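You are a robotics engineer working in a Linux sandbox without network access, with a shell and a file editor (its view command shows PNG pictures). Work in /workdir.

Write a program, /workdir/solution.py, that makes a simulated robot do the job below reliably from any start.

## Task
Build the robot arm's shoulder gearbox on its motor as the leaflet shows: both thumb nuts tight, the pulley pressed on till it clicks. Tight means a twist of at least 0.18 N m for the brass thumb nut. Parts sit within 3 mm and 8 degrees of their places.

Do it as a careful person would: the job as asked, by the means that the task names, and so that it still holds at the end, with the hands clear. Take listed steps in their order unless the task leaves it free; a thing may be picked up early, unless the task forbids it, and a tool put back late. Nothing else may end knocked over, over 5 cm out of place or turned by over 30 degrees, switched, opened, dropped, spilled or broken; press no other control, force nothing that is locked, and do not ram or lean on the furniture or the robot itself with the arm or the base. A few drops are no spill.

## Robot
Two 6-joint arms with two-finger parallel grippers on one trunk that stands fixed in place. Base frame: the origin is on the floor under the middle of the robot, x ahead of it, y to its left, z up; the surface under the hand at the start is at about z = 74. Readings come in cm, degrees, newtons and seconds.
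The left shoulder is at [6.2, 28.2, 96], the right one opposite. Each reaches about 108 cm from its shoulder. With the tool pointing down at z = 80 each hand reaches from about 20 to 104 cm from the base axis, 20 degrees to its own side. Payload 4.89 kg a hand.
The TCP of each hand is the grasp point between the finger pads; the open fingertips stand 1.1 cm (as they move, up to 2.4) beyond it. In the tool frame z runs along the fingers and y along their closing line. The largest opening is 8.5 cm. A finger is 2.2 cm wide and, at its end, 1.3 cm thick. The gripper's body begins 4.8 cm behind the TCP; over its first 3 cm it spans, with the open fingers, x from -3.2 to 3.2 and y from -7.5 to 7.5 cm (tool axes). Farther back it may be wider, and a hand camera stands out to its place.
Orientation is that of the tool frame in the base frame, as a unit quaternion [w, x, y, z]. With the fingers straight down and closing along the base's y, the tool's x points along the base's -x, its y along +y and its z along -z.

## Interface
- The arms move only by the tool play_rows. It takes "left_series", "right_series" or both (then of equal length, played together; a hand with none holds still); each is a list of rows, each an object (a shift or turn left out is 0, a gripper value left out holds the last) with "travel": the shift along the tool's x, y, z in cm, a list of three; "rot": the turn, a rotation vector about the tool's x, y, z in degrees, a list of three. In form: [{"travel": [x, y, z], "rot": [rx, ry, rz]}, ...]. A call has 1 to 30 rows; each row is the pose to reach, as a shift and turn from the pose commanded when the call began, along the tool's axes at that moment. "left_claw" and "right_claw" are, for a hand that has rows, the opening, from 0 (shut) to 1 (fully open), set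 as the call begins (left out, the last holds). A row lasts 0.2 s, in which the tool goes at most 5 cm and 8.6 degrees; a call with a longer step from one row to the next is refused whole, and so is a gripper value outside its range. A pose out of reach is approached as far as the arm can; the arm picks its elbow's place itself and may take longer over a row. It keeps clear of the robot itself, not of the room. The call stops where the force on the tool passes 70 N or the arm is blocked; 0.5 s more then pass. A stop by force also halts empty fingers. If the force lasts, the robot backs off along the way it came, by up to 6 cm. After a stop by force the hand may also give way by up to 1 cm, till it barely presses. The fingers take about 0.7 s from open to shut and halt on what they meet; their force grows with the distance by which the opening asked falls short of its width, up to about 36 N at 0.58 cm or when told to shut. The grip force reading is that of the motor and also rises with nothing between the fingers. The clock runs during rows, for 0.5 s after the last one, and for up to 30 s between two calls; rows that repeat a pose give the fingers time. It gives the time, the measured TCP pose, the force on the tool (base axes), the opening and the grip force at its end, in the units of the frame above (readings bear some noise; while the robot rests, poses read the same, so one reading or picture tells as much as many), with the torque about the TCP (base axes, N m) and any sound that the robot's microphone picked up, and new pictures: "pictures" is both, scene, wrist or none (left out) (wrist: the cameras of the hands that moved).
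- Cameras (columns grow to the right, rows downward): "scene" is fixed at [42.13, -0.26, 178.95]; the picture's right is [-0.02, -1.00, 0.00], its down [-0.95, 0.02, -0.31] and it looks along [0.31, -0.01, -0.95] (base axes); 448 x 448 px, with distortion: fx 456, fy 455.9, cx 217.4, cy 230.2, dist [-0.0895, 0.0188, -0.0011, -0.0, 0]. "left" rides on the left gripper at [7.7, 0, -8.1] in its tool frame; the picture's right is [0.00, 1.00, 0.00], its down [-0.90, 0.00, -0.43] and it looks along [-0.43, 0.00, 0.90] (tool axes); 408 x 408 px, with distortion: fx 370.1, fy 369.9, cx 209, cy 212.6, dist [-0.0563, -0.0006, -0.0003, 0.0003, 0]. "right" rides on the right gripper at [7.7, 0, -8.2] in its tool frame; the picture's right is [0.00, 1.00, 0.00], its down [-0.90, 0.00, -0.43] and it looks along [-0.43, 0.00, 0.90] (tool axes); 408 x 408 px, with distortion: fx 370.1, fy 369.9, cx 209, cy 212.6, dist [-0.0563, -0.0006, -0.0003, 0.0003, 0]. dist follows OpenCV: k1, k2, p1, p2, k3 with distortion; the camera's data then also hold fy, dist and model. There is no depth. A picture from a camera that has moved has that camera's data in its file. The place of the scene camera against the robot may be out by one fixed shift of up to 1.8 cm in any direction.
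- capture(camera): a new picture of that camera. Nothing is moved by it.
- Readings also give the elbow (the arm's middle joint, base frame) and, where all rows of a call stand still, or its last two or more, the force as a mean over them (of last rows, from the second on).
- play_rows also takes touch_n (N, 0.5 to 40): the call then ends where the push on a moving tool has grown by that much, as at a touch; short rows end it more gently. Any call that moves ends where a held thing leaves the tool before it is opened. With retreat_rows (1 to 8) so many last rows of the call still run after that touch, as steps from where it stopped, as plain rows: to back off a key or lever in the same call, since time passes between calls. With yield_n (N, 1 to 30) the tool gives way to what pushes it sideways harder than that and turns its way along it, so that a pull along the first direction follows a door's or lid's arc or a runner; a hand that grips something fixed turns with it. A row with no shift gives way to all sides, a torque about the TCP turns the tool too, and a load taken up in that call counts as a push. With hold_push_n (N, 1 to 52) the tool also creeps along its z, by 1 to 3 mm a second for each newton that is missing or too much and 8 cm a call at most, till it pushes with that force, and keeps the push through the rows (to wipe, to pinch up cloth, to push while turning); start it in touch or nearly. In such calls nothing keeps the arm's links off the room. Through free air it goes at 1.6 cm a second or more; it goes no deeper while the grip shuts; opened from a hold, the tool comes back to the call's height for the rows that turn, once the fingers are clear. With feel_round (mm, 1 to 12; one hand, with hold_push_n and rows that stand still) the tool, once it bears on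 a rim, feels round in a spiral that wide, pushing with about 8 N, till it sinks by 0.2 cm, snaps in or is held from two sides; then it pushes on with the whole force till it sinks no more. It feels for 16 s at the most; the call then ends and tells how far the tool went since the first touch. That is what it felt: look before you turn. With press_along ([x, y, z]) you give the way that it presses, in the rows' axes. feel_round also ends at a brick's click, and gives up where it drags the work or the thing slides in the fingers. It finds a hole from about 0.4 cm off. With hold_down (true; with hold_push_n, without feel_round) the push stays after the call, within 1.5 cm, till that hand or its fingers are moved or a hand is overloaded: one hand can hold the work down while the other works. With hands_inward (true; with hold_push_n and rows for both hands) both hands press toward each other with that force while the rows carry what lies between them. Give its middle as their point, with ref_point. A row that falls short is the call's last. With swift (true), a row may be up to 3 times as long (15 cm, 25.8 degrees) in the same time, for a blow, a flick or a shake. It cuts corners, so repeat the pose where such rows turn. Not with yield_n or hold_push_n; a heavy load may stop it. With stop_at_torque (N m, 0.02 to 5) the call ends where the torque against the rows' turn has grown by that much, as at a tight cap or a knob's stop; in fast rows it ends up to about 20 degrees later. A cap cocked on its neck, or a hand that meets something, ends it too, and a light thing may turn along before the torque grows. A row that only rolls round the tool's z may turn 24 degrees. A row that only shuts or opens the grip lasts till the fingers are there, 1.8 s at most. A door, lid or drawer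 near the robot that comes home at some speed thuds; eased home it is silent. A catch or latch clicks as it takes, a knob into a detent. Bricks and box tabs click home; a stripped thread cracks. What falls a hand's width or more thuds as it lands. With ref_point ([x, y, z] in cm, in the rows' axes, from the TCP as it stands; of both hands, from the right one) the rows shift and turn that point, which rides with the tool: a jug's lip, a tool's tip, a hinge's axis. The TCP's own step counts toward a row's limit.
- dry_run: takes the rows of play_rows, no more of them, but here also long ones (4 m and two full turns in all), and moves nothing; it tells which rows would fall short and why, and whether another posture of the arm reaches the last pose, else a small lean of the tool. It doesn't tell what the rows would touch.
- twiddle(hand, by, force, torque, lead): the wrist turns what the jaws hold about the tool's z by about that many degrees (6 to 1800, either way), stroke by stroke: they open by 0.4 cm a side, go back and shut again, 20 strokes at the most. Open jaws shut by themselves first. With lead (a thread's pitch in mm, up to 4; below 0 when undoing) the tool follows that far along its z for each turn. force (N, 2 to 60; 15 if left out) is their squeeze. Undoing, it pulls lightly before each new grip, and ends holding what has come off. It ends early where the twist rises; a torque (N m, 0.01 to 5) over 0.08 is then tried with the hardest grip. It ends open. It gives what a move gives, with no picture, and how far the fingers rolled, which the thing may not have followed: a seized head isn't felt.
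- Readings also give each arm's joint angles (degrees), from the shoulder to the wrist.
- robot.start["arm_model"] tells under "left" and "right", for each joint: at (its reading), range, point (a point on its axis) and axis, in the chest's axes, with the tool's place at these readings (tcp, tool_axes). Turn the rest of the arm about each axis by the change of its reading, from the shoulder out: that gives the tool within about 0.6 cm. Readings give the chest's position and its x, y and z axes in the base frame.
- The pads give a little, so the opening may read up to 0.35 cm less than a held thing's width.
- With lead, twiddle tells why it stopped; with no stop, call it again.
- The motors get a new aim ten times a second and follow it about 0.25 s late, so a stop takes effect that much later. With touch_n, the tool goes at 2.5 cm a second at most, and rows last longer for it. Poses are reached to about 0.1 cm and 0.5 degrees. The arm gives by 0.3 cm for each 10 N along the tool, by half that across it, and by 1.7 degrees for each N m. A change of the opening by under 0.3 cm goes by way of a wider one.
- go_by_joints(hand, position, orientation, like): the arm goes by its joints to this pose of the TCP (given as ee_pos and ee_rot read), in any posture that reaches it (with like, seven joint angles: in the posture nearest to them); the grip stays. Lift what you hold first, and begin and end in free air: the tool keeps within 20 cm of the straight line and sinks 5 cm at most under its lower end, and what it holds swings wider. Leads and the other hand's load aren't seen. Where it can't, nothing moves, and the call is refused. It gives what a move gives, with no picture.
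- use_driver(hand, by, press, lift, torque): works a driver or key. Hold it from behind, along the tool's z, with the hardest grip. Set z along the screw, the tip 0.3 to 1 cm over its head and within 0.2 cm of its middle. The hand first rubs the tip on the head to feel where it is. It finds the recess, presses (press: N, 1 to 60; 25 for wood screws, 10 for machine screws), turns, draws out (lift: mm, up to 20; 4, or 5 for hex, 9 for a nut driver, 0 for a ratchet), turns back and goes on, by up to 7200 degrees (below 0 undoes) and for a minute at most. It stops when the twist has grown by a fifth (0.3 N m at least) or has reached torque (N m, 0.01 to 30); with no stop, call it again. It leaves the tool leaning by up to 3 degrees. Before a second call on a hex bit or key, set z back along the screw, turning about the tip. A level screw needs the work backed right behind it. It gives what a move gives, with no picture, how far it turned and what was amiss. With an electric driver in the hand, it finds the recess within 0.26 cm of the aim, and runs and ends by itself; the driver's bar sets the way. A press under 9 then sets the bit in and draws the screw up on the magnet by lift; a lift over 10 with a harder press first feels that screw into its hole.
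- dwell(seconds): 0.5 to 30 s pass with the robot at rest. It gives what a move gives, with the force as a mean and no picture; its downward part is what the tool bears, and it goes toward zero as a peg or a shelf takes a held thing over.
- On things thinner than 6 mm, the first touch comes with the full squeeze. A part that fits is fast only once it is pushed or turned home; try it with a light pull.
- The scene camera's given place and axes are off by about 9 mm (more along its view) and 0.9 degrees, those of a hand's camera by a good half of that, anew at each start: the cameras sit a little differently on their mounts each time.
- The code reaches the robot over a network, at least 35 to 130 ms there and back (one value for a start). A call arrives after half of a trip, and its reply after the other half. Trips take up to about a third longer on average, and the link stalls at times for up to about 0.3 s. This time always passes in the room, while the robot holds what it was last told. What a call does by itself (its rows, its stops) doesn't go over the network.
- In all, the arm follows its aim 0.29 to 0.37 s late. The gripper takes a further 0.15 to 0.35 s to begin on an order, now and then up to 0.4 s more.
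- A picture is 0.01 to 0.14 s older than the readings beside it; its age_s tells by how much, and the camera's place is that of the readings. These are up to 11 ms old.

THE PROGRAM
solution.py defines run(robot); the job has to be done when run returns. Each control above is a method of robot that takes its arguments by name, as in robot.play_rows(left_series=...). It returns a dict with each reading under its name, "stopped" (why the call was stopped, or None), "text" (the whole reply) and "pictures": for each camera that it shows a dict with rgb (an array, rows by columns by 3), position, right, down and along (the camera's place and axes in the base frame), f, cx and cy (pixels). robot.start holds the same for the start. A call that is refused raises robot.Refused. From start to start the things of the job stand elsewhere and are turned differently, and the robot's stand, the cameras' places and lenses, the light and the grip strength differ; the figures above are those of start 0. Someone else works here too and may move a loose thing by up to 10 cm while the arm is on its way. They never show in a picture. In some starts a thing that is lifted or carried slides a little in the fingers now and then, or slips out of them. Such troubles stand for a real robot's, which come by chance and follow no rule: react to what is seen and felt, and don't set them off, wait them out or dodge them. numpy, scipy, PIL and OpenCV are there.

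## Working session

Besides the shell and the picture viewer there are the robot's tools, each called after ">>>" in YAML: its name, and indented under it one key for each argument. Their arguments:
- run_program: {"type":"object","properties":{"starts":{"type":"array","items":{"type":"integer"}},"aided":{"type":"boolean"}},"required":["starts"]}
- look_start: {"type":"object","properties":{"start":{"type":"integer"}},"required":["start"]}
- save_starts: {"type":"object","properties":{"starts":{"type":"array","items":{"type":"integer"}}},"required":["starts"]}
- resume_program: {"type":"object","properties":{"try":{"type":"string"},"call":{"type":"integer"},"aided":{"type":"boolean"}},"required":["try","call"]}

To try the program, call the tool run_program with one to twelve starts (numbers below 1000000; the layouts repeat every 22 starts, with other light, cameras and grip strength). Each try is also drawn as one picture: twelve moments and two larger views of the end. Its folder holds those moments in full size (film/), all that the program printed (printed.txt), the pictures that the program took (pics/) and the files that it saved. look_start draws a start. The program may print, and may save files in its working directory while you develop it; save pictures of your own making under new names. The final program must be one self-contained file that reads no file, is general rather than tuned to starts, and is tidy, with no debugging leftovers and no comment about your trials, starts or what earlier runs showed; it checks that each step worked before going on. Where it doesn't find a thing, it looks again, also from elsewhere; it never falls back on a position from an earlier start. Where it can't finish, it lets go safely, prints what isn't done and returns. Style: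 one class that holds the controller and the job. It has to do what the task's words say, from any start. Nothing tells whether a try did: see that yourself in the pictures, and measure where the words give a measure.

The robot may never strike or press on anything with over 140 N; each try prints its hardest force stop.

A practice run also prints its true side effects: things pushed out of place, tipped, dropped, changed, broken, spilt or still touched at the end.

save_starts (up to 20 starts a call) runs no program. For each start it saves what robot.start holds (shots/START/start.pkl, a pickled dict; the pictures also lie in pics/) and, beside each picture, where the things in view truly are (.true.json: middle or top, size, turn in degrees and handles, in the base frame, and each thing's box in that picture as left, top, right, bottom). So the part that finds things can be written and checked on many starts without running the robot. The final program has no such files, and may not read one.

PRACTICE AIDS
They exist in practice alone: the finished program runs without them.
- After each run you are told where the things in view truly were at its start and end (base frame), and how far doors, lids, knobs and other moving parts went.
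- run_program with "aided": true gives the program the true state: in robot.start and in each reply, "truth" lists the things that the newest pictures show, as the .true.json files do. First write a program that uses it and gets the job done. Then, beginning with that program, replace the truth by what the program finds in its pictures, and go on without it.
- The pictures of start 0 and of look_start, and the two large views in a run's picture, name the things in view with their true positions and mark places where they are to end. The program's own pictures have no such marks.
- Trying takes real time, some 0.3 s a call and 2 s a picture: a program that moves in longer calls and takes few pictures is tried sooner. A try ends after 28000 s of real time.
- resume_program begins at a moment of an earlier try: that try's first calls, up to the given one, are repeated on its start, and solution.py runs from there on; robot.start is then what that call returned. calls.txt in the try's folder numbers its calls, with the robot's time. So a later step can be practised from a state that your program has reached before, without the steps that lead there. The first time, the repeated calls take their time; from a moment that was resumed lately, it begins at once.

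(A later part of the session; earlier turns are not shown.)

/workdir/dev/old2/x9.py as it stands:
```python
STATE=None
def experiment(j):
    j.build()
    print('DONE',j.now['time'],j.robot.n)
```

```bash
cd /workdir/dev; cat harness.py build.sh x9.py x11.py x12.py; echo ------; cat t19.py t17.py t18.py drops.py det.py edit.py digest.py; ls -la ../runs | tail -30; ls -lt | head
```

```text
import pickle, time, builtins, traceback, os, copy
class Spy:
    def __init__(s, robot, n=0):
        s.r=robot; s.start=robot.start; s.n=n; s.Refused=robot.Refused; s.verbose=False
    def __getattr__(s, name):
        f=getattr(s.r,name)
        def call(**k):
            r=f(**k); s.n+=1
            odd={a:b for a,b in k.items() if not a.endswith('_series') and a not in ('pictures','press_along')}
            h='left' if 'left_series' in k or k.get('hand')=='left' else 'right'
            t=r.get('text','')
            if s.verbose or r.get('stopped') or name!='play_rows' or 'hold_push_n' in k or any(w in t for w in ('heard','short')):
                extra=[l for l in t.split('\n') if not l.split(':')[0].strip().startswith(('time','left_','right_','chest','left joints','right joints'))]
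                print('   #%d t=%.1f %s %s %s pos=%s F=%s w=%s |'%(s.n,r.get('time',0),name,h[0],odd,r.get(h+'_ee_pos'),r.get(h+'_force'),r.get(h+'_grip_width')),' '.join(extra).replace('the force on the tool changed by as much as was asked; the commanded pose now lies on the row\'s line, as far along as the tool got','TOUCH')[:500])
            return r
        return call
def setup(robot):
    out=open('out.txt','w')
    def pr(*a):
        builtins.print(*[round(float(x),2) if isinstance(x,(float,np.floating)) else x for x in a],file=out,flush=True)
        if isinstance(a[0],str) and a[0].startswith(('The ','Trouble')): builtins.print(*a)
    globals()['print']=pr
    np.set_printoptions(precision=2,suppress=True,linewidth=200)
    j=GearboxJob(Spy(robot)); look=j.look; log=open('views.pkl','wb')
    def look2(h):
        v=look(h); c=copy.copy(v); c.n=j.robot.n; c.rgb=v.rgb.astype(np.uint8); c.clear=None
        c.state=copy.deepcopy(dict(motor=j.motor,mount=j.mount,held=j.held,foot=j.foot() if j.held else None,parts=j.parts,fitted=j.fitted,block=j.block))
        pickle.dump(c,log); log.flush(); return v
    j.look=look2
    G=globals(); s0=G['sight']; d0=G['find_drive_pins']
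    def sight2(view,kind,place,reach):
        s=s0(view,kind,place,reach); print({1.5:'locate',0.7:'in hand',0.8:'inspect'}.get(reach,'sight'),j.robot.n,kind,place,s.place-place,s.yaw,s.score,s.share); return s
    def d2(*a):
        r=d0(*a); print('drive pins',j.robot.n,*r); return r
    G['sight']=sight2; G['find_drive_pins']=d2
    def wrap_(name,before=None,after=None):
        f=getattr(j,name)
        def g(*a,**k):
            if before: before(*a,**k)
            r=f(*a,**k)
            if after: after(r,*a,**k)
            return r
        setattr(j,name,g)
    wrap_('calibrate',after=lambda r,*a: print('motor',j.motor.place,j.motor.yaw))
    wrap_('survey',after=lambda r,sh: print('survey',j.robot.n,sh,j.missing(),len(j.parts),[(p.kind,p.place[:2].round(1).tolist(),round(float(p.score),2)) for p in r if not any(p is q for q in j.parts)]))
    wrap_('take_stock',after=lambda r: print('stock',j.robot.n,j.missing(),[(p.kind,p.place[:2].round(1).tolist()) for p in j.parts]))
    wrap_('pick',before=lambda g: print('pick',j.robot.n,j.now['time'],g.part.kind,g.part.place,g.hand,g.rank,j.angles(g.hand,g.position,g.axes),g.room),after=lambda r,g: print('gripped',j.robot.n,j.held.width,j.held.offset))
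    wrap_('lower',after=lambda r,p,*a: print('lowered',j.robot.n,j.held.kind,j.foot()-p,j.force(j.held.hand),j.angles(j.held.hand,*j.pose(j.held.hand))))
    wrap_('release',before=lambda: print('release',j.robot.n,j.held.kind,j.foot()))
    wrap_('fit',after=lambda r,k,*a: print('FITTED',k,len(j.fitted),j.now['time']))
    return j
def run(robot):
    j=setup(robot)
    try: experiment(j)
    except Exception: print(traceback.format_exc())
#!/bin/bash
cd /workdir/dev; cat a_head.py b_parts.py c_class.py d_stock.py e_job.py harness.py $1 > ../solution.py; python -m py_compile ../solution.py && echo built
def experiment(j):
    j.run()
    print('DONE',j.now['time'],j.robot.n)
NAMES={'bearing':'bearing','disc':'disc','pin':'pin','rotor':'rotor','cover':'cover','nut':'nut','pulley':'pulley'}
def true_things(j):
    r=j.robot.r.capture(camera='scene'); j.robot.n+=1
    t=r['truth']
    return t['things'] if isinstance(t,dict) else t
def experiment(j):
    rng=np.random.default_rng(int(abs(j.now['left_ee_pos'][0]*1000+j.now['right_ee_pos'][2]*77)))
    play=j.play
    def play2(hand,poses,*a,**k):
        o=j.aim[hand][0]; r=play(hand,poses,*a,**k); d=poses[-1][0]-o
        if j.held and np.linalg.norm(d)>5: print('drift',len(poses),d,j.pose(hand)[0]-poses[-1][0],j.force(hand))
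        return r
    j.play=play2
    j.calibrate(j.find_motor()); j.take_stock()
    seats={'bearing':(j.on_motor(CAM_OFFSET),2.2),'disc':(j.on_motor(CAM_OFFSET),2.2),'rotor':(j.on_motor(z=ROTOR_FOOT),2.3),'cover':(j.on_motor(z=STANDOFF_TOP),4.0),'pulley':(j.on_motor(z=PULLEY_FOOT),1.6)}
    kinds=list(rng.permutation(['rotor','nut','bearing','pulley','pin','pin','nut',rng.choice(['cover','disc'])]))[:6]
    dropped=[]; log=open('drops.pkl','wb')
    for kind in kinds:
        try:
            seat,above=seats.get(kind) or ((j.on_motor(RING_RADIUS,rng.integers(7)*360/7,PIN_FOOT),2.5) if kind=='pin' else (j.on_motor(STUD_RADIUS,rng.integers(2)*180,COVER_TOP),1.7))
            fitters=j.fitters(kind,seat); j.fetch(kind,fitters); hand=j.held.hand; w=j.held.width
            mode='tilt' if kind in ('nut','bearing','pulley','rotor') and rng.random()<0.45 else 'way'
            if mode=='way':
                yaw=j.best_turn(seat,np.arange(0,360,10.),0.0) or 0.0
                got=[]; j.play=lambda h,p,*a,**k: got.extend(p)
                j.convey(seat+(above+1.5)*UP,yaw); j.play=play2
                left=rng.uniform(1.0,11.0); k=next(i for i,(p,r) in enumerate(got) if np.linalg.norm((p-got[-1][0])[:2])<left)
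                j.play(hand,got[:max(k,1)]); foot=j.foot(); j.held=None
                try: j.play(hand,[got[max(k,1)-1]]*3,opening=w+1.5)
                except Mishap as m: print('x',m)
            else:
                spot,yaw=j.free_spot(fitters); j.convey(spot+5*UP,yaw)
                p,r=j.aim[hand]; head=j.bearing_of(hand,p); y0=j.angles(hand,p,r)[0]
                lean=-65.0 if abs(wrap(y0-head))<90 else 65.0
                ax=attitude(y0,lean); pos=spot+5.5*UP-ax@j.held.offset
                while j.room(hand,pos,ax,hand_boxes(w+1.5),j.obstacles())<0.5 and pos[2]<95: pos=pos+0.5*UP
                j.move(hand,np.r_[p[:2],max(p[2],pos[2])+2],r,step=2); j.move(hand,pos+2*UP,ax,step=2); j.move(hand,pos,ax,step=2)
                foot=j.foot(); j.held=None; j.set_opening(hand,w+1.5)
        except Mishap as m:
            print('x',m); j.play=play2; mode='slip'; foot=j.pose(j.working)[0]
            if j.held and j.opening(j.held.hand)>0.5: j.set_opening(j.held.hand,j.held.width+1.5)
            j.held=None
        except Unfinished as m:
            print('x',m); break
        for _ in range(2):
            try: j.withdraw(); break
            except Mishap as m: print('x',m)
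        for h in HANDS: j.park(h)
        T=true_things(j); known=[p.place for p in j.parts+dropped]
        new=[t for t in T if kind in t['name'] and all(np.linalg.norm((np.array(t['centre'])-k)[:2])>0.8 for k in known)]
        print('DROP',kind,mode,'from',foot-j.motor.place,'->',[(np.array(t['centre'])-j.motor.place,t.get('size'),{a:b for a,b in t.items() if a not in ('name','centre','size','box')}) for t in new])
        first=j.robot.n
        if new:
            c=np.array(new[0]['centre']); dropped.append(Record(place=c))
            j.look_round(c+np.r_[rng.normal(0,0.3,2),0],27.0)
            j.fixtures=np.r_[j.fixtures,c+column(0,1.5,-0.5,2.5)]
        else:
            j.look_round(j.on_motor(z=-4.0),33.0)
        pickle.dump(dict(kind=kind,mode=mode,foot=foot,new=new,T=T,first=first,last=j.robot.n),log); log.flush()
    first=j.robot.n; j.look_round(j.on_motor(z=-4.0),33.0); mid=j.robot.n
    j.survey(0.0)
    for h in HANDS: j.park(h)
    pickle.dump(dict(kind='end',T=true_things(j),first=first,last=mid),log); log.flush()
    print('DONE',j.now['time'],j.robot.n)
def experiment(j):
    r=j.robot.r.capture(camera='scene')
    print(list(r.keys())); print(str(r['truth'])[:700])
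    j.look('left'); print(str(j.now['truth'])[:300])
------
exec(open('t17.py').read().split('rng=')[0])
ims=[]
for d in drops():
    if (d['st'],d['kind']) in ((6,'pin'),(11,'pulley'),(11,'pin')) and d['new'][0]['centre'][2]>74.8 and d['new'][0]['tilt']:
        V=[prep(v) for v in d['views']]; claim_before(V,known(d,V[0]),np.array(d['new'][0]['centre']))
        ims+=[(v.rgb[...,::-1]*(0.4+0.6*v.unclaimed[...,None])).astype(np.uint8) for v in V]
mont(ims,'/tmp/m.png',4,0.9)
exec(open('drops.py').read())
def known(d,v):
    things=[(v.state['motor'],MOTOR_BODY),(v.state['block'],v.state['block'].body)]
    for t in d['T']:
        k=next((k for k in NEEDED if k in t['name'].split()[-1]),None)
        if k and t['centre']!=d['new'][0]['centre']:
            things.append((Record(place=np.array(t['centre'])-[0,0,t['size'][2]/2],yaw=t['yaw']),PARTS[k].body))
    return things
rng=np.random.default_rng(0)
for d in drops():
    if d['kind'] in sys.argv[1].split(',') and d['new'] and d['new'][0]['centre'][2]>70:
        t=d['new'][0]; V=[prep(v) for v in d['views']]; c=np.array(t['centre']); t0=time.time()
        guess=c+rng.normal(0,0.5,3)
        claim_before(V,known(d,V[0]),guess)
        out=[]
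        for k in PARTS:
            if family(k)==d['kind']:
                P=traces(V,k,level_grid(guess,PARTS[family(k)].radius+2.5,0.25),np.arange(-3,3.1,0.5))
                if P: out.append(fit_shape(V,k,P[0]))
        out.sort(key=lambda p:-p.score)
        if not out: print(d['st'],d['kind'],t['tilt'],'NONE'); continue
        b=out[0]; s=PARTS[b.kind]; mid=placed(s.foot+turn('y',s.tilt)[:,2]*height_of(family(b.kind))/2,b)
        print(d['st'],d['kind'],'tilt',t['tilt'],'z',round(c[2]-74,1),'yaw',t['yaw'],'n',len(V),'|',b.kind,'err',mid-c,'yaw',round(b.yaw),[(p.kind.split()[0],round(p.score,2)) for p in out],round(time.time()-t0,1))
exec(open('drops.py').read())
def marks(view,place,z,radii):
    ring=np.array([sample(view.rgb[...,0],project(view,place+polar(r,np.arange(0,360,5.),z))) for r in radii])
    return ring
Z={'nut':(1.4,np.arange(0.65,1.06,0.05)),'pulley':(1.8,np.arange(0.95,1.36,0.05)),'cover':(1.6,np.arange(0.7,1.41,0.1))}
def feat(v,p,k):
    r=marks(v,p,*Z[k]); return round(1-np.percentile(r,3)/np.median(r),2)
for d in drops():
    if d['kind'] in Z and d['new'] and d['new'][0]['tilt'] in (0,180,176,14):
        t=d['new'][0]; p=np.array(t['centre'])-[0,0,t['size'][2]/2]
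        out=[]
        for v in d['views']:
            prep(v); s=sight(v,d['kind'],p,1.0); out.append((feat(v,s.place,d['kind']),round(float(s.score),2)))
        print(d['kind'],t['tilt'],d['st'],np.array(out).T.tolist())
res={k:[] for k in Z}
for f in sorted(glob.glob('../runs/022_start*')):
    V={v.n:v for v in views(f)}
    for l in open(f+'/out.txt'):
        m=re.match(r'locate (\d+) (nut|pulley|cover) \[(.*?)\] \[(.*?)\]',l)
        if m:
            v=prep(V[int(m[1])]); p=np.fromstring(m[3],sep=' ')+np.fromstring(m[4],sep=' '); res[m[2]].append(feat(v,p,m[2]))
for k,v in res.items(): print(k,np.sort(v))
exec(open('det.py').read())
def drops(pattern='../runs/024_start*'):
    for folder in sorted(glob.glob(pattern)):
        V=views(folder); f=open(folder+'/drops.pkl','rb')
        while True:
            try: d=pickle.load(f)
            except EOFError: break
            d['views']=[v for v in V if d['first']<v.n<=d['last']]; d['folder']=folder; d['st']=int(folder.split('start')[1]); yield d
exec(''.join(open(f).read() for f in ('a_head.py','b_parts.py','c_class.py','d_stock.py','e_job.py')))
from truth import *; import glob,time,sys,re,builtins
from mont import mont
np.set_printoptions(precision=2,suppress=True,linewidth=200)
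def prep(v):
    v.rgb=v.rgb.astype(np.float32); GearboxJob.place_camera(v,v.state['mount'][v.hand]); GearboxJob.mask_fingers(v); return sort_colours(v)
def surveys(folder):
    """groups of 8 survey views"""
    V=views(folder); out=[]; i=0
    d=[np.linalg.norm(GearboxJob and (v.position[2]-74)/v.axes[2,2]) for v in V]
    while i+8<=len(V):
        if i>=18 and all(34<x<38.5 for x in d[i:i+8]) and len({v.hand for v in V[i:i+4]})==1: out.append(V[i:i+8]); i+=8
        else: i+=1
    return out
def job_for(folder,v):
    st=int(folder.split('start')[1].split('/')[0])
    class R: start=pickle.load(open(f'/workdir/shots/{st%22}/start.pkl','rb'))
    j=GearboxJob(R); S=v.state; j.motor=S['motor']; j.mount=S['mount']; j.fitted=S['fitted']; j.block=S['block']; j.table_z=j.motor.place[2]-PLATE_HEIGHT
    return st,j
def crop(v,p,r=45):
    x,y=project(v,p).astype(int)
    if not (0<x<408 and 0<y<408): return None
    return np.pad(v.rgb.astype(np.uint8),((r,r),(r,r),(0,0)))[y:y+2*r,x:x+2*r,::-1]
def sub(f,a,b,n=1):
    s=open(f).read(); assert s.count(a)>=1,(f,a); assert n!=1 or s.count(a)==1,(f,a,s.count(a)); open(f,'w').write(s.replace(a,b))
def between(f,a,b,new):
    s=open(f).read(); i=s.index(a); k=s.index(b,i) if b else len(s); open(f,'w').write(s[:i]+new+s[k:])
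import sys,re,glob
for f in sorted(glob.glob(sys.argv[1]+'/out.txt'),key=lambda f:int(f.split('start')[1].split('/')[0])):
    print('=====',f)
    for l in open(f):
        l=re.sub(r'\s{2,}',' ',l.rstrip()).replace('the commanded pose is now the measured one','').replace('play_rows ','')
        if len(sys.argv)<3:
            if l.startswith(('locate','gripped','in hand','inspect','release','lowered','drive','motor','pick','FITTED')): continue
            if l.startswith(' #') and (l.endswith(('TOUCH','|')) or 'fingers rolled' in l): continue
        if l.startswith('stock'): l=l[:l.index('[')]+str(l.count('(\''))+(' lying' if 'lying' in l else '')
        print(l[:330])
drwxr-xr-x  4 agent agent 4096 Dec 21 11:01 020_start0
drwxr-xr-x  4 agent agent 4096 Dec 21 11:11 020_start1
drwxr-xr-x  4 agent agent 4096 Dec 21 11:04 020_start14
drwxr-xr-x  4 agent agent 4096 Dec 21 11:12 020_start15
drwxr-xr-x  4 agent agent 4096 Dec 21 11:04 020_start2
drwxr-xr-x  4 agent agent 4096 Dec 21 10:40 020_start3
drwxr-xr-x  4 agent agent 4096 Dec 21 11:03 020_start7
drwxr-xr-x  4 agent agent 4096 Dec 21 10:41 020_start9
drwxr-xr-x  4 agent agent 4096 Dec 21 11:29 021_start0
drwxr-xr-x  4 agent agent 4096 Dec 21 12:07 022_start10
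drwxr-xr-x  4 agent agent 4096 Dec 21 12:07 022_start12
drwxr-xr-x  4 agent agent 4096 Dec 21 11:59 022_start13
drwxr-xr-x  4 agent agent 4096 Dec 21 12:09 022_start16
drwxr-xr-x  4 agent agent 4096 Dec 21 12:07 022_start21
drwxr-xr-x  4 agent agent 4096 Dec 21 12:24 022_start25
drwxr-xr-x  4 agent agent 4096 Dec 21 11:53 022_start31
drwxr-xr-x  4 agent agent 4096 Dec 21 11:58 022_start4
drwxr-xr-x  4 agent agent 4096 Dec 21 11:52 022_start5
drwxr-xr-x  4 agent agent 4096 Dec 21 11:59 022_start8
drwxr-xr-x  4 agent agent 4096 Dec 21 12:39 023_start0
drwxr-xr-x  4 agent agent 4096 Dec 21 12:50 024_start0
drwxr-xr-x  4 agent agent 4096 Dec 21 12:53 024_start11
drwxr-xr-x  4 agent agent 4096 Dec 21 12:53 024_start13
drwxr-xr-x  4 agent agent 4096 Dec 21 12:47 024_start17
drwxr-xr-x  4 agent agent 4096 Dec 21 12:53 024_start18
drwxr-xr-x  4 agent agent 4096 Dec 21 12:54 024_start19
drwxr-xr-x  4 agent agent 4096 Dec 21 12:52 024_start20
drwxr-xr-x  4 agent agent 4096 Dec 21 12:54 024_start4
drwxr-xr-x  4 agent agent 4096 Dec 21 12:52 024_start6
drwxr-xr-x  4 agent agent 4096 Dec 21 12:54 024_start8
total 31092
-rw-r--r-- 1 agent agent      421 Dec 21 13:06 t19.py
-rw-r--r-- 1 agent agent     1187 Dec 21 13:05 t18.py
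-rw-r--r-- 1 agent agent     1384 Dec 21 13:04 t17.py
-rw-r--r-- 1 agent agent    18676 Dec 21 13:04 b_parts.py
-rw-r--r-- 1 agent agent      279 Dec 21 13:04 edit.py
-rw-r--r-- 1 agent agent      976 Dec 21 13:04 t16.py
-rw-r--r-- 1 agent agent     8458 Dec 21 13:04 d_stock.py
-rw-r--r-- 1 agent agent     6056 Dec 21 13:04 a_head.py
-rw-r--r-- 1 agent agent     2672 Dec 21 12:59 t15.py
```

```bash
cd /workdir/dev; ./build.sh x9.py
```

```text
built
```

>>> run_program:
  starts: [28,33,39,40,41,42,22,23,24,29]

```text
start 28: the program ran to its end; ended at 846 s after 454 calls; force stops 0; side effects: gb rotor is still touched; picture: runs/025_start28/film.png
truly, at the start (base frame, cm): steel bearing middle [74.6, 22.4, 74.6], turned -160.0 degrees; steel bearing middle [72.5, 27.9, 74.6], turned 43.0 degrees; orange lobed disc middle [65.5, 1.3, 74.6], turned 148.0 degrees; steel ring pin middle [68.7, -11.6, 75.7], turned -76.0 degrees; steel ring pin middle [91.7, -31.6, 75.7], turned -41.0 degrees; steel ring pin middle [80.8, 13.8, 75.7], turned -126.0 degrees; steel ring pin middle [70.8, -6.6, 75.7], turned 16.0 degrees; steel ring pin middle [87.6, -35.0, 75.7], turned -129.0 degrees; steel ring pin middle [87.3, -11.0, 75.7], turned -164.0 degrees; steel ring pin middle [77.5, -37.5, 75.7], turned 166.0 degrees; teal output rotor middle [92.2, -3.3, 76.8], turned 167.0 degrees; white gearbox cover middle [89.9, 24.9, 74.8], turned -105.0 degrees; brass thumb nut middle [85.9, -27.8, 74.7], turned -69.0 degrees; brass thumb nut middle [91.7, -13.1, 74.7], turned 180.0 degrees; white timing pulley middle [81.7, -14.5, 74.9], turned -83.0 degrees; shoulder motor middle [81.0, 0.0, 79.3], turned -90.0 degrees
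truly, at the end (base frame, cm): steel bearing middle [74.6, 22.4, 74.6], turned -160.0 degrees; steel bearing middle [81.0, -0.3, 81.0], turned -36.0 degrees; orange lobed disc middle [80.9, -0.3, 81.0], turned 91.0 degrees; steel ring pin middle [78.5, -2.0, 81.1], turned -136.0 degrees; steel ring pin middle [83.5, -2.0, 81.1], turned -39.0 degrees; steel ring pin middle [81.0, -3.2, 81.1], turned 174.0 degrees; steel ring pin middle [82.4, 2.9, 81.1], turned 86.0 degrees; steel ring pin middle [77.9, 0.7, 81.1], turned -96.0 degrees; steel ring pin middle [79.6, 2.9, 81.1], turned -143.0 degrees; steel ring pin middle [84.1, 0.7, 81.1], turned -84.0 degrees; teal output rotor middle [67.7, -0.2, 76.8], turned 166.0 degrees; white gearbox cover middle [89.9, 24.9, 74.8], turned -105.0 degrees; brass thumb nut middle [85.9, -27.8, 74.7], turned -69.0 degrees; brass thumb nut middle [91.7, -13.1, 74.7], turned 180.0 degrees; white timing pulley middle [81.7, -14.5, 74.9], turned -83.0 degrees; shoulder motor middle [81.0, 0.0, 79.3], turned -90.0 degrees
Trouble: the fingers missed the rotor.
Trouble: the rotor did not go into its seat.
Trouble: something is in the way of the rotor.
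Trouble: something is in the way of the rotor.
Trouble: something is in the way of the rotor.
Trouble: something is in the way of the rotor.
The gearbox is not finished, because something is in the way of the rotor. Not fitted: 1 x bearing, 1 x rotor, 1 x cover, 2 x nut, 1 x pulley.
The hands could not be taken clear, because something is in the way of the rotor.

start 33: the program ran to its end; ended at 1002 s after 562 calls; force stops 0; side effects: none; picture: runs/025_start33/film.png
truly, at the start (base frame, cm): steel bearing middle [69.1, -1.3, 74.6], turned 132.0 degrees; steel bearing middle [92.7, 35.6, 74.6], turned -33.0 degrees; orange lobed disc middle [68.0, 25.0, 74.6], turned -165.0 degrees; steel ring pin middle [99.6, -10.0, 75.7], turned 142.0 degrees; steel ring pin middle [69.7, 17.4, 75.7], turned -87.0 degrees; steel ring pin middle [69.7, 6.7, 75.7], turned 8.0 degrees; steel ring pin middle [79.6, -3.4, 75.7], turned 145.0 degrees; steel ring pin middle [95.4, 14.7, 75.7], turned -19.0 degrees; steel ring pin middle [72.0, 13.5, 75.7], turned -101.0 degrees; steel ring pin middle [80.3, -14.1, 75.7], turned 81.0 degrees; teal output rotor middle [69.4, 38.2, 76.8], turned -39.0 degrees; white gearbox cover middle [81.5, 31.9, 74.8], turned 173.0 degrees; brass thumb nut middle [65.2, 3.2, 74.7], turned -90.0 degrees; brass thumb nut middle [88.8, -9.6, 74.7], turned 118.0 degrees; white timing pulley middle [92.3, 1.8, 74.9], turned 133.0 degrees; shoulder motor middle [81.0, 10.0, 79.3], turned -90.0 degrees
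truly, at the end (base frame, cm): steel bearing middle [69.1, -1.3, 74.6], turned 132.0 degrees; steel bearing middle [81.0, 9.7, 81.0], turned -123.0 degrees; orange lobed disc middle [81.0, 9.7, 81.0], turned 150.0 degrees; steel ring pin middle [77.9, 10.7, 81.1], turned 157.0 degrees; steel ring pin middle [81.0, 6.8, 81.1], turned -167.0 degrees; steel ring pin middle [82.4, 12.9, 81.1], turned -52.0 degrees; steel ring pin middle [83.5, 8.0, 81.1], turned -174.0 degrees; steel ring pin middle [84.1, 10.7, 81.1], turned -104.0 degrees; steel ring pin middle [79.6, 12.9, 81.1], turned -61.0 degrees; steel ring pin middle [77.2, -2.3, 74.6], turned 108.0 degrees; teal output rotor middle [69.4, 38.2, 76.8], turned -39.0 degrees; white gearbox cover middle [81.5, 31.9, 74.8], turned 173.0 degrees; brass thumb nut middle [65.2, 3.2, 74.7], turned -90.0 degrees; brass thumb nut middle [88.8, -9.6, 74.7], turned 118.0 degrees; white timing pulley middle [92.3, 1.8, 74.9], turned 133.0 degrees
Trouble: the pin slipped out of the fingers.
Trouble: no pin is to be had.
Trouble: no pin is to be had.
Trouble: no pin is to be had.
Trouble: no pin is to be had.
Trouble: no pin is to be had.
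Trouble: no pin is to be had.
The gearbox is not finished, because no pin is to be had. Not fitted: 1 x bearing, 1 x pin, 1 x rotor, 1 x cover, 2 x nut, 1 x pulley.

start 39: the program ran to its end; ended at 2086 s after 1048 calls; force stops 0; side effects: gb nut1 on the floor; picture: runs/025_start39/film.png
truly, at the start (base frame, cm): steel bearing middle [68.0, 26.8, 74.6], turned -106.0 degrees; steel bearing middle [72.8, 2.3, 74.6], turned 1.0 degrees; orange lobed disc middle [68.8, 38.9, 74.6], turned -159.0 degrees; steel ring pin middle [96.2, 4.9, 75.7], turned 156.0 degrees; steel ring pin middle [90.4, 9.8, 75.7], turned 161.0 degrees; steel ring pin middle [66.7, 4.9, 75.7], turned -123.0 degrees; steel ring pin middle [69.5, 0.6, 75.7], turned -20.0 degrees; steel ring pin middle [69.4, 22.5, 75.7], turned -139.0 degrees; steel ring pin middle [94.5, -9.1, 75.7], turned -83.0 degrees; steel ring pin middle [90.6, -21.5, 75.7], turned -31.0 degrees; teal output rotor middle [72.8, 47.0, 76.8], turned 123.0 degrees; white gearbox cover middle [80.8, 30.0, 74.8], turned 97.0 degrees; brass thumb nut middle [66.2, -15.0, 74.7], turned -39.0 degrees; brass thumb nut middle [96.2, 20.2, 74.7], turned 66.0 degrees; white timing pulley middle [75.5, -26.4, 74.9], turned 166.0 degrees; shoulder motor middle [81.0, 10.0, 79.3], turned -90.0 degrees
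truly, at the end (base frame, cm): steel bearing middle [72.8, 2.3, 74.6], turned 1.0 degrees; teal output rotor middle [80.9, 10.0, 83.5], turned 89.0 degrees; white gearbox cover middle [81.0, 10.0, 83.7], turned 90.0 degrees; brass thumb nut middle [80.9, 4.2, 84.1], turned -40.0 degrees; white timing pulley middle [75.5, -26.4, 74.9], turned 166.0 degrees
Trouble: the disc slipped out of the fingers.
Trouble: the pin slipped out of the fingers.
Trouble: stopped in row 2 (left hand): the held thing left the tool; the commanded pose is now the measured one.
Trouble: the pin slipped out of the fingers.
Trouble: the pin slipped out of the fingers.
Trouble: the nut slipped out of the fingers.
Trouble: the nut slipped out of the fingers.
Trouble: no nut is to be had.
Trouble: no nut is to be had.
Trouble: no nut is to be had.
Trouble: no nut is to be had.
The gearbox is not finished, because no nut is to be had. Not fitted: 1 x bearing, 1 x nut, 1 x pulley.

start 40: the program ran to its end; ended at 2291 s after 989 calls; force stops 0; side effects: none; picture: runs/025_start40/film.png
truly, at the start (base frame, cm): steel bearing middle [82.8, -11.0, 74.6], turned 77.0 degrees; steel bearing middle [70.2, 14.5, 74.6], turned -158.0 degrees; orange lobed disc middle [78.7, 15.0, 74.6], turned 25.0 degrees; steel ring pin middle [93.5, -8.9, 75.7], turned -176.0 degrees; steel ring pin middle [68.5, 0.0, 75.7], turned -82.0 degrees; steel ring pin middle [92.6, -16.1, 75.7], turned 6.0 degrees; steel ring pin middle [84.3, -18.7, 75.7], turned 100.0 degrees; steel ring pin middle [65.9, -18.4, 75.7], turned 40.0 degrees; steel ring pin middle [64.0, -12.6, 75.7], turned 41.0 degrees; steel ring pin middle [66.2, 8.6, 75.7], turned -39.0 degrees; teal output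 rotor middle [64.8, 14.2, 76.8], turned -90.0 degrees; white gearbox cover middle [79.2, 29.5, 74.8], turned -19.0 degrees; brass thumb nut middle [67.1, -5.0, 74.7], turned -60.0 degrees; brass thumb nut middle [67.1, -24.0, 74.7], turned 62.0 degrees; white timing pulley middle [95.1, -25.1, 74.9], turned 158.0 degrees; shoulder motor middle [81.0, 0.0, 79.3], turned -90.0 degrees
truly, at the end (base frame, cm): steel bearing middle [70.2, 14.5, 74.6], turned -158.0 degrees; teal output rotor middle [81.0, 0.0, 83.5], turned -90.0 degrees; white gearbox cover middle [81.1, 0.0, 83.7], turned -90.0 degrees; brass thumb nut middle [81.0, -5.8, 84.1], turned -147.0 degrees; brass thumb nut middle [67.1, -24.0, 74.7], turned 62.0 degrees; white timing pulley middle [95.1, -25.1, 74.9], turned 158.0 degrees
Trouble: the pin slipped out of the fingers.
Trouble: no pin could be taken.
Trouble: the nut slipped out of the fingers.
The gearbox is not finished, because the nut could not be tightened. Not fitted: 1 x bearing, 2 x nut, 1 x pulley.

start 41: the program ran to its end; ended at 1255 s after 687 calls; force stops 0; side effects: none; picture: runs/025_start41/film.png
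truly, at the start (base frame, cm): steel bearing middle [81.2, 26.8, 74.6], turned 161.0 degrees; steel bearing middle [93.7, 43.8, 74.6], turned 65.0 degrees; orange lobed disc middle [84.2, 32.2, 74.6], turned -90.0 degrees; steel ring pin middle [77.4, 12.7, 75.7], turned -154.0 degrees; steel ring pin middle [95.1, 11.0, 75.7], turned 11.0 degrees; steel ring pin middle [96.2, -0.1, 75.7], turned 143.0 degrees; steel ring pin middle [75.2, 3.5, 75.7], turned -65.0 degrees; steel ring pin middle [96.1, 15.5, 75.7], turned 138.0 degrees; steel ring pin middle [71.6, 20.1, 75.7], turned 53.0 degrees; steel ring pin middle [85.7, -18.3, 75.7], turned 11.0 degrees; teal output rotor middle [87.5, 41.7, 76.8], turned 33.0 degrees; white gearbox cover middle [95.3, 28.4, 74.8], turned -104.0 degrees; brass thumb nut middle [88.5, -10.9, 74.7], turned 46.0 degrees; brass thumb nut middle [101.0, 8.6, 74.7], turned -34.0 degrees; white timing pulley middle [93.0, -16.9, 74.9], turned 103.0 degrees
truly, at the end (base frame, cm): steel bearing middle [81.2, 26.8, 74.6], turned 161.0 degrees; steel bearing middle [86.0, 9.7, 81.0], turned -36.0 degrees; orange lobed disc middle [86.0, 9.7, 81.0], turned -151.0 degrees; steel ring pin middle [87.4, 12.9, 81.1], turned 136.0 degrees; steel ring pin middle [88.5, 8.0, 81.1], turned 21.0 degrees; steel ring pin middle [82.9, 10.7, 81.1], turned -152.0 degrees; steel ring pin middle [86.0, 6.8, 81.1], turned -135.0 degrees; steel ring pin middle [89.1, 10.7, 81.1], turned 68.0 degrees; steel ring pin middle [84.6, 12.9, 81.1], turned 41.0 degrees; steel ring pin middle [80.4, -8.8, 77.1], turned 24.0 degrees; teal output rotor middle [87.5, 41.7, 76.8], turned 33.0 degrees; white gearbox cover middle [95.3, 28.4, 74.8], turned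 -104.0 degrees; brass thumb nut middle [88.5, -10.9, 74.7], turned 46.0 degrees; brass thumb nut middle [101.0, 8.6, 74.7], turned -34.0 degrees; white timing pulley middle [93.0, -16.9, 74.9], turned 103.0 degrees
Trouble: the pin slipped out of the fingers.
Trouble: no pin is to be had.
Trouble: no pin is to be had.
Trouble: no pin is to be had.
Trouble: no pin is to be had.
Trouble: no pin is to be had.
The gearbox is not finished, because no pin is to be had. Not fitted: 1 x bearing, 1 x pin, 1 x rotor, 1 x cover, 2 x nut, 1 x pulley.

start 42: the program ran to its end; ended at 1556 s after 660 calls; force stops 0; side effects: none; picture: runs/025_start42/film.png
truly, at the start (base frame, cm): steel bearing middle [86.9, 29.7, 74.6], turned 4.0 degrees; steel bearing middle [81.0, 22.8, 74.6], turned 106.0 degrees; orange lobed disc middle [74.5, 30.5, 74.6], turned 176.0 degrees; steel ring pin middle [70.0, 4.5, 75.7], turned -93.0 degrees; steel ring pin middle [92.4, -1.3, 75.7], turned -119.0 degrees; steel ring pin middle [79.0, -25.1, 75.7], turned 101.0 degrees; steel ring pin middle [96.8, -13.4, 75.7], turned 125.0 degrees; steel ring pin middle [83.4, -12.2, 75.7], turned -108.0 degrees; steel ring pin middle [85.6, -15.4, 75.7], turned 51.0 degrees; steel ring pin middle [70.1, -4.1, 75.7], turned -9.0 degrees; teal output rotor middle [86.8, 23.7, 76.8], turned 164.0 degrees; white gearbox cover middle [88.0, 44.8, 74.8], turned -105.0 degrees; brass thumb nut middle [71.5, 17.1, 74.7], turned 100.0 degrees; brass thumb nut middle [91.7, -8.8, 74.7], turned -86.0 degrees; white timing pulley middle [94.5, -22.4, 74.9], turned 13.0 degrees; shoulder motor middle [86.0, 10.0, 79.3], turned -90.0 degrees
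truly, at the end (base frame, cm): steel ring pin middle [82.8, 10.8, 81.1], turned 166.0 degrees; white gearbox cover middle [86.0, 10.1, 83.7], turned -90.0 degrees; brass thumb nut middle [86.0, 4.3, 84.1], turned 92.0 degrees; brass thumb nut middle [85.9, 15.9, 84.1], turned -92.0 degrees; white timing pulley middle [86.0, 10.0, 86.1], turned 30.0 degrees
The gearbox is built: both nuts are tight and the pulley has clicked.

start 22: the program ran to its end; ended at 1351 s after 641 calls; force stops 0; side effects: none; picture: runs/025_start22/film.png
truly, at the start (base frame, cm): steel bearing middle [95.7, 7.8, 74.6], turned 27.0 degrees; steel bearing middle [71.4, 14.0, 74.6], turned -114.0 degrees; orange lobed disc middle [84.0, -4.2, 74.6], turned 109.0 degrees; steel ring pin middle [72.8, 19.0, 75.7], turned -64.0 degrees; steel ring pin middle [84.5, -14.3, 75.7], turned 155.0 degrees; steel ring pin middle [82.1, 24.3, 75.7], turned 122.0 degrees; steel ring pin middle [89.9, 9.6, 75.7], turned 145.0 degrees; steel ring pin middle [88.6, 23.8, 75.7], turned 51.0 degrees; steel ring pin middle [66.1, -14.5, 75.7], turned -22.0 degrees; steel ring pin middle [65.7, 11.6, 75.7], turned -71.0 degrees; teal output rotor middle [76.8, 45.8, 76.8], turned 6.0 degrees; white gearbox cover middle [97.1, 36.3, 74.8], turned 15.0 degrees; brass thumb nut middle [64.9, -20.8, 74.7], turned 109.0 degrees; brass thumb nut middle [68.7, 6.2, 74.7], turned -94.0 degrees; white timing pulley middle [93.4, -11.1, 74.9], turned -168.0 degrees; shoulder motor middle [81.0, 10.0, 79.3], turned -90.0 degrees
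truly, at the end (base frame, cm): steel ring pin middle [77.9, 10.7, 81.1], turned 174.0 degrees; white gearbox cover middle [81.0, 10.0, 83.7], turned 90.0 degrees; brass thumb nut middle [81.0, 15.8, 84.1], turned 126.0 degrees; brass thumb nut middle [81.0, 4.2, 84.1], turned -106.0 degrees; white timing pulley middle [81.0, 10.0, 86.1], turned -150.0 degrees
Trouble: the pin slipped out of the fingers.
Trouble: stopped in row 1 (left hand): the held thing left the tool; the commanded pose is now the measured one.
Trouble: the pin slipped out of the fingers.
Trouble: stopped in row 3 (right hand): the held thing left the tool; the commanded pose is now the measured one.
The gearbox is built: both nuts are tight and the pulley has clicked.

start 23: the program ran to its end; ended at 1944 s after 859 calls; force stops 0; side effects: none; picture: runs/025_start23/film.png
truly, at the start (base frame, cm): steel bearing middle [90.7, 24.0, 74.6], turned -66.0 degrees; steel bearing middle [66.4, -6.9, 74.6], turned -164.0 degrees; orange lobed disc middle [95.0, 13.7, 74.6], turned -56.0 degrees; steel ring pin middle [93.0, -15.7, 75.7], turned -38.0 degrees; steel ring pin middle [89.8, -20.8, 75.7], turned 92.0 degrees; steel ring pin middle [78.4, -34.3, 75.7], turned 5.0 degrees; steel ring pin middle [81.2, -12.1, 75.7], turned 175.0 degrees; steel ring pin middle [98.0, 0.1, 75.7], turned -87.0 degrees; steel ring pin middle [85.6, -13.7, 75.7], turned -79.0 degrees; steel ring pin middle [74.1, -31.5, 74.6], turned -2.0 degrees; teal output rotor middle [64.4, 8.5, 76.8], turned 11.0 degrees; white gearbox cover middle [86.3, 35.8, 74.8], turned -6.0 degrees; brass thumb nut middle [69.4, 1.1, 74.7], turned -44.0 degrees; brass thumb nut middle [98.1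, -25.8, 74.7], turned -136.0 degrees; white timing pulley middle [93.5, -9.8, 74.9], turned 111.0 degrees; shoulder motor middle [81.0, 0.0, 79.3], turned -90.0 degrees
truly, at the end (base frame, cm): steel bearing middle [81.0, 0.0, 84.4], turned -92.0 degrees; steel ring pin middle [77.9, 0.7, 81.1], turned -100.0 degrees; teal output rotor middle [81.0, 0.0, 83.5], turned 30.0 degrees; white gearbox cover middle [81.0, 0.1, 83.7], turned -90.0 degrees; brass thumb nut middle [81.0, -5.8, 84.1], turned -82.0 degrees; brass thumb nut middle [81.0, 5.8, 84.1], turned -121.0 degrees; white timing pulley middle [81.0, 0.0, 86.1], turned 90.0 degrees
Trouble: the pin slipped out of the fingers.
Trouble: the fingers missed the pin.
Trouble: the pin slipped out of the fingers.
Trouble: the bearing slipped out of the fingers.
The gearbox is built: both nuts are tight and the pulley has clicked.

start 24: the program ran to its end; ended at 1496 s after 583 calls; force stops 0; side effects: none; picture: runs/025_start24/film.png
truly, at the start (base frame, cm): steel bearing middle [93.2, 27.1, 74.6], turned 91.0 degrees; steel bearing middle [73.7, 32.6, 74.6], turned 52.0 degrees; orange lobed disc middle [76.1, 9.5, 74.6], turned 170.0 degrees; steel ring pin middle [88.0, 29.9, 75.7], turned 156.0 degrees; steel ring pin middle [70.3, 11.4, 75.7], turned -68.0 degrees; steel ring pin middle [69.2, -7.4, 75.7], turned 100.0 degrees; steel ring pin middle [84.0, 2.6, 75.7], turned -72.0 degrees; steel ring pin middle [85.1, -15.0, 75.7], turned -87.0 degrees; steel ring pin middle [99.7, 10.9, 75.7], turned -79.0 degrees; steel ring pin middle [69.2, 4.9, 75.7], turned 141.0 degrees; teal output rotor middle [81.8, 37.3, 76.8], turned 145.0 degrees; white gearbox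 cover middle [95.4, 40.1, 74.8], turned -92.0 degrees; brass thumb nut middle [96.7, -15.2, 74.7], turned -50.0 degrees; brass thumb nut middle [79.6, 28.4, 74.7], turned 60.0 degrees; white timing pulley middle [98.2, 1.7, 74.9], turned -38.0 degrees; shoulder motor middle [86.0, 15.0, 79.3], turned -90.0 degrees
truly, at the end (base frame, cm): steel bearing middle [73.7, 32.6, 74.6], turned 52.0 degrees; steel ring pin middle [84.6, 17.9, 81.1], turned 176.0 degrees; steel ring pin middle [82.9, 15.7, 81.1], turned -19.0 degrees; teal output rotor middle [86.0, 15.0, 83.5], turned 149.0 degrees; white gearbox cover middle [86.0, 15.1, 83.7], turned -91.0 degrees; brass thumb nut middle [86.0, 20.9, 84.1], turned -25.0 degrees; brass thumb nut middle [86.0, 9.2, 84.1], turned 39.0 degrees; white timing pulley middle [98.2, 1.7, 74.9], turned -38.0 degrees
Trouble: the nut slipped out of the fingers.
The gearbox is not finished, because the nut could not be tightened. Not fitted: 1 x bearing, 1 x nut, 1 x pulley.

start 29: the program ran to its end; ended at 1381 s after 629 calls; force stops 0; side effects: none; picture: runs/025_start29/film.png
truly, at the start (base frame, cm): steel bearing middle [72.4, 19.6, 74.6], turned 160.0 degrees; steel bearing middle [74.2, 29.6, 74.6], turned -142.0 degrees; orange lobed disc middle [81.5, 39.0, 74.6], turned -14.0 degrees; steel ring pin middle [86.5, -10.8, 75.7], turned -62.0 degrees; steel ring pin middle [72.3, -17.3, 75.7], turned -48.0 degrees; steel ring pin middle [78.5, 22.2, 75.7], turned 13.0 degrees; steel ring pin middle [68.9, -10.3, 75.7], turned -156.0 degrees; steel ring pin middle [85.4, -3.9, 75.7], turned 77.0 degrees; steel ring pin middle [86.6, 25.0, 75.7], turned 21.0 degrees; steel ring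 pin middle [82.2, 25.8, 75.7], turned -175.0 degrees; teal output rotor middle [70.9, 9.3, 76.8], turned -93.0 degrees; white gearbox cover middle [106.7, 37.1, 74.8], turned -9.0 degrees; brass thumb nut middle [72.6, 2.0, 74.7], turned 82.0 degrees; brass thumb nut middle [99.7, 5.4, 74.7], turned 114.0 degrees; white timing pulley middle [100.2, -7.8, 74.9], turned 168.0 degrees
truly, at the end (base frame, cm): steel ring pin middle [82.9, 10.7, 81.1], turned 168.0 degrees; white gearbox cover middle [86.0, 9.9, 83.7], turned -90.0 degrees; brass thumb nut middle [86.0, 4.2, 84.1], turned 76.0 degrees; brass thumb nut middle [86.0, 15.8, 84.1], turned -16.0 degrees; white timing pulley middle [86.0, 10.0, 86.1], turned -150.0 degrees
The gearbox is built: both nuts are tight and the pulley has clicked.
```

```bash
cd /workdir/dev; mkdir -p old4; cp a_head.py b_parts.py c_class.py d_stock.py e_job.py old4/; for s in 28 33 41; do python digest.py "../runs/025_start$s" | cut -c1-260 | head -70; done
```

```text
===== ../runs/025_start28/out.txt
survey 78 0.0 set() 15 []
stock 78 set() 15
 #298 t=522.6 r {'hold_push_n': 12.0, 'feel_round': 2.0} pos=[77.71, 0.69, 84.41] F=[1.5, -0.2, 0.5] w=1.22 | the right tool went since the first touch: [-0.02, -0.03, -0.99] stopped in row 3 (right hand): it sank and bears again, or is held from two sides; 
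Trouble: the fingers missed the rotor.
survey 375 0.0 set() 6 []
stock 375 set() 6
 #425 t=758.7 l {'hold_push_n': 12.0, 'feel_round': 2.0} pos=[81.25, 0.05, 88.77] F=[0.7, -1.2, 7.8] w=1.14 | the left tool went since the first touch: [0.17, 0.16, -0.01]
 #429 t=780.6 l {'hold_push_n': 12.0, 'feel_round': 3.0} pos=[80.6, -0.02, 88.78] F=[1.4, -2.0, 7.0] w=1.14 | the left tool went since the first touch: [-0.35, -0.03, 0.0]
 #433 t=802.5 l {'hold_push_n': 12.0, 'feel_round': 4.0} pos=[80.99, 0.01, 88.77] F=[1.9, 2.3, 7.8] w=1.14 | the left tool went since the first touch: [0.05, -0.02, 0.0]
Trouble: the rotor did not go into its seat.
Trouble: something is in the way of the rotor.
Trouble: something is in the way of the rotor.
Trouble: something is in the way of the rotor.
Trouble: something is in the way of the rotor.
The gearbox is not finished, because something is in the way of the rotor. Not fitted: 1 x bearing, 1 x rotor, 1 x cover, 2 x nut, 1 x pulley.
The hands could not be taken clear, because something is in the way of the rotor.
DONE 846.2 454
===== ../runs/025_start33/out.txt
survey 78 0.0 set() 15 [('pin', [78.1, -47.1], 0.76)]
stock 78 set() 15
 #306 t=492.3 r {} pos=[78.53, 3.65, 91.25] F=[0.0, 1.4, -0.4] w=0.0 | stopped in row 15 (right hand): the held thing left the tool; 
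Trouble: the pin slipped out of the fingers.
survey 335 0.0 {'pin'} 7 [('lying pin', [77.2, -2.2], 0.94), ('pin', [74.1, -2.8], 0.76), ('pin', [78.3, -47.1], 0.75)]
stock 340 set() 8 lying
Trouble: no pin is to be had.
survey 417 0.0 {'pin'} 6 [('lying pin', [77.1, -2.2], 0.96), ('pin', [73.9, -2.8], 0.77), ('pin', [78.3, -47.1], 0.75)]
stock 422 set() 7 lying
Trouble: no pin is to be had.
survey 451 0.0 {'pin'} 6 [('lying pin', [77.1, -2.2], 0.93), ('pin', [78.4, -47.1], 0.78), ('pin', [74.1, -2.8], 0.76)]
stock 456 set() 7 lying
Trouble: no pin is to be had.
survey 485 0.0 {'pin'} 6 [('lying pin', [77.1, -2.2], 0.94), ('pin', [77.8, -47.1], 0.77), ('pin', [74.1, -2.8], 0.76)]
stock 490 set() 7 lying
Trouble: no pin is to be had.
survey 519 0.0 {'pin'} 6 [('lying pin', [77.1, -2.2], 0.95), ('pin', [78.1, -47.1], 0.77), ('pin', [73.9, -2.8], 0.76)]
stock 524 set() 7 lying
Trouble: no pin is to be had.
survey 553 0.0 {'pin'} 6 [('lying pin', [77.1, -2.2], 0.95), ('pin', [74.1, -2.8], 0.77), ('pin', [78.4, -47.1], 0.77)]
stock 558 set() 7 lying
Trouble: no pin is to be had.
The gearbox is not finished, because no pin is to be had. Not fitted: 1 x bearing, 1 x pin, 1 x rotor, 1 x cover, 2 x nut, 1 x pulley.
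DONE 1002.1 562
===== ../runs/025_start41/out.txt
survey 78 0.0 set() 15 []
stock 78 set() 15
 #375 t=602.1 r {} pos=[76.4, -1.19, 81.48] F=[-1.2, -0.4, -0.2] w=0.0 | stopped in row 14 (right hand): the held thing left the tool; 
Trouble: the pin slipped out of the fingers.
survey 404 0.0 {'pin'} 6 [('pin', [121.7, 33.6], 0.82), ('lying pin', [80.9, -4.0], 0.46)]
stock 412 set() 7 lying
Trouble: no pin is to be had.
survey 441 0.0 {'pin'} 6 [('pin', [121.7, 33.8], 0.78)]
survey 470 5.0 {'pin'} 6 [('lying pin', [79.5, -18.4], 0.51), ('lying pin', [79.5, -4.0], 0.46)]
stock 475 set() 7 lying
Trouble: no pin is to be had.
survey 508 0.0 {'pin'} 6 [('pin', [121.7, 33.8], 0.81)]
survey 537 5.0 {'bearing', 'pin'} 5 [('bearing', [81.2, 26.9], 0.68), ('pin', [80.9, 65.7], 0.81), ('lying pin', [83.3, -7.9], 0.45)]
survey 570 -5.0 {'pin'} 6 [('lying pin', [79.7, -2.8], 0.54), ('pin', [71.6, -46.9], 0.75)]
stock 575 set() 7 lying
Trouble: no pin is to be had.
survey 604 0.0 {'bearing', 'pin'} 5 [('bearing', [81.2, 26.9], 0.64), ('pin', [121.7, 33.8], 0.8)]
survey 637 5.0 {'bearing', 'pin'} 5 [('bearing', [81.2, 26.7], 0.68), ('pin', [81.0, 65.7], 0.77), ('lying pin', [79.5, -3.9], 0.46), ('lying pin', [79.5, -18.3], 0.46)]
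stock 649 set() 7 lying
Trouble: no pin is to be had.
survey 678 0.0 {'pin'} 6 []
stock 683 set() 7 lying
Trouble: no pin is to be had.
The gearbox is not finished, because no pin is to be had. Not fitted: 1 x bearing, 1 x pin, 1 x rotor, 1 x cover, 2 x nut, 1 x pulley.
DONE 1255.2 687
```

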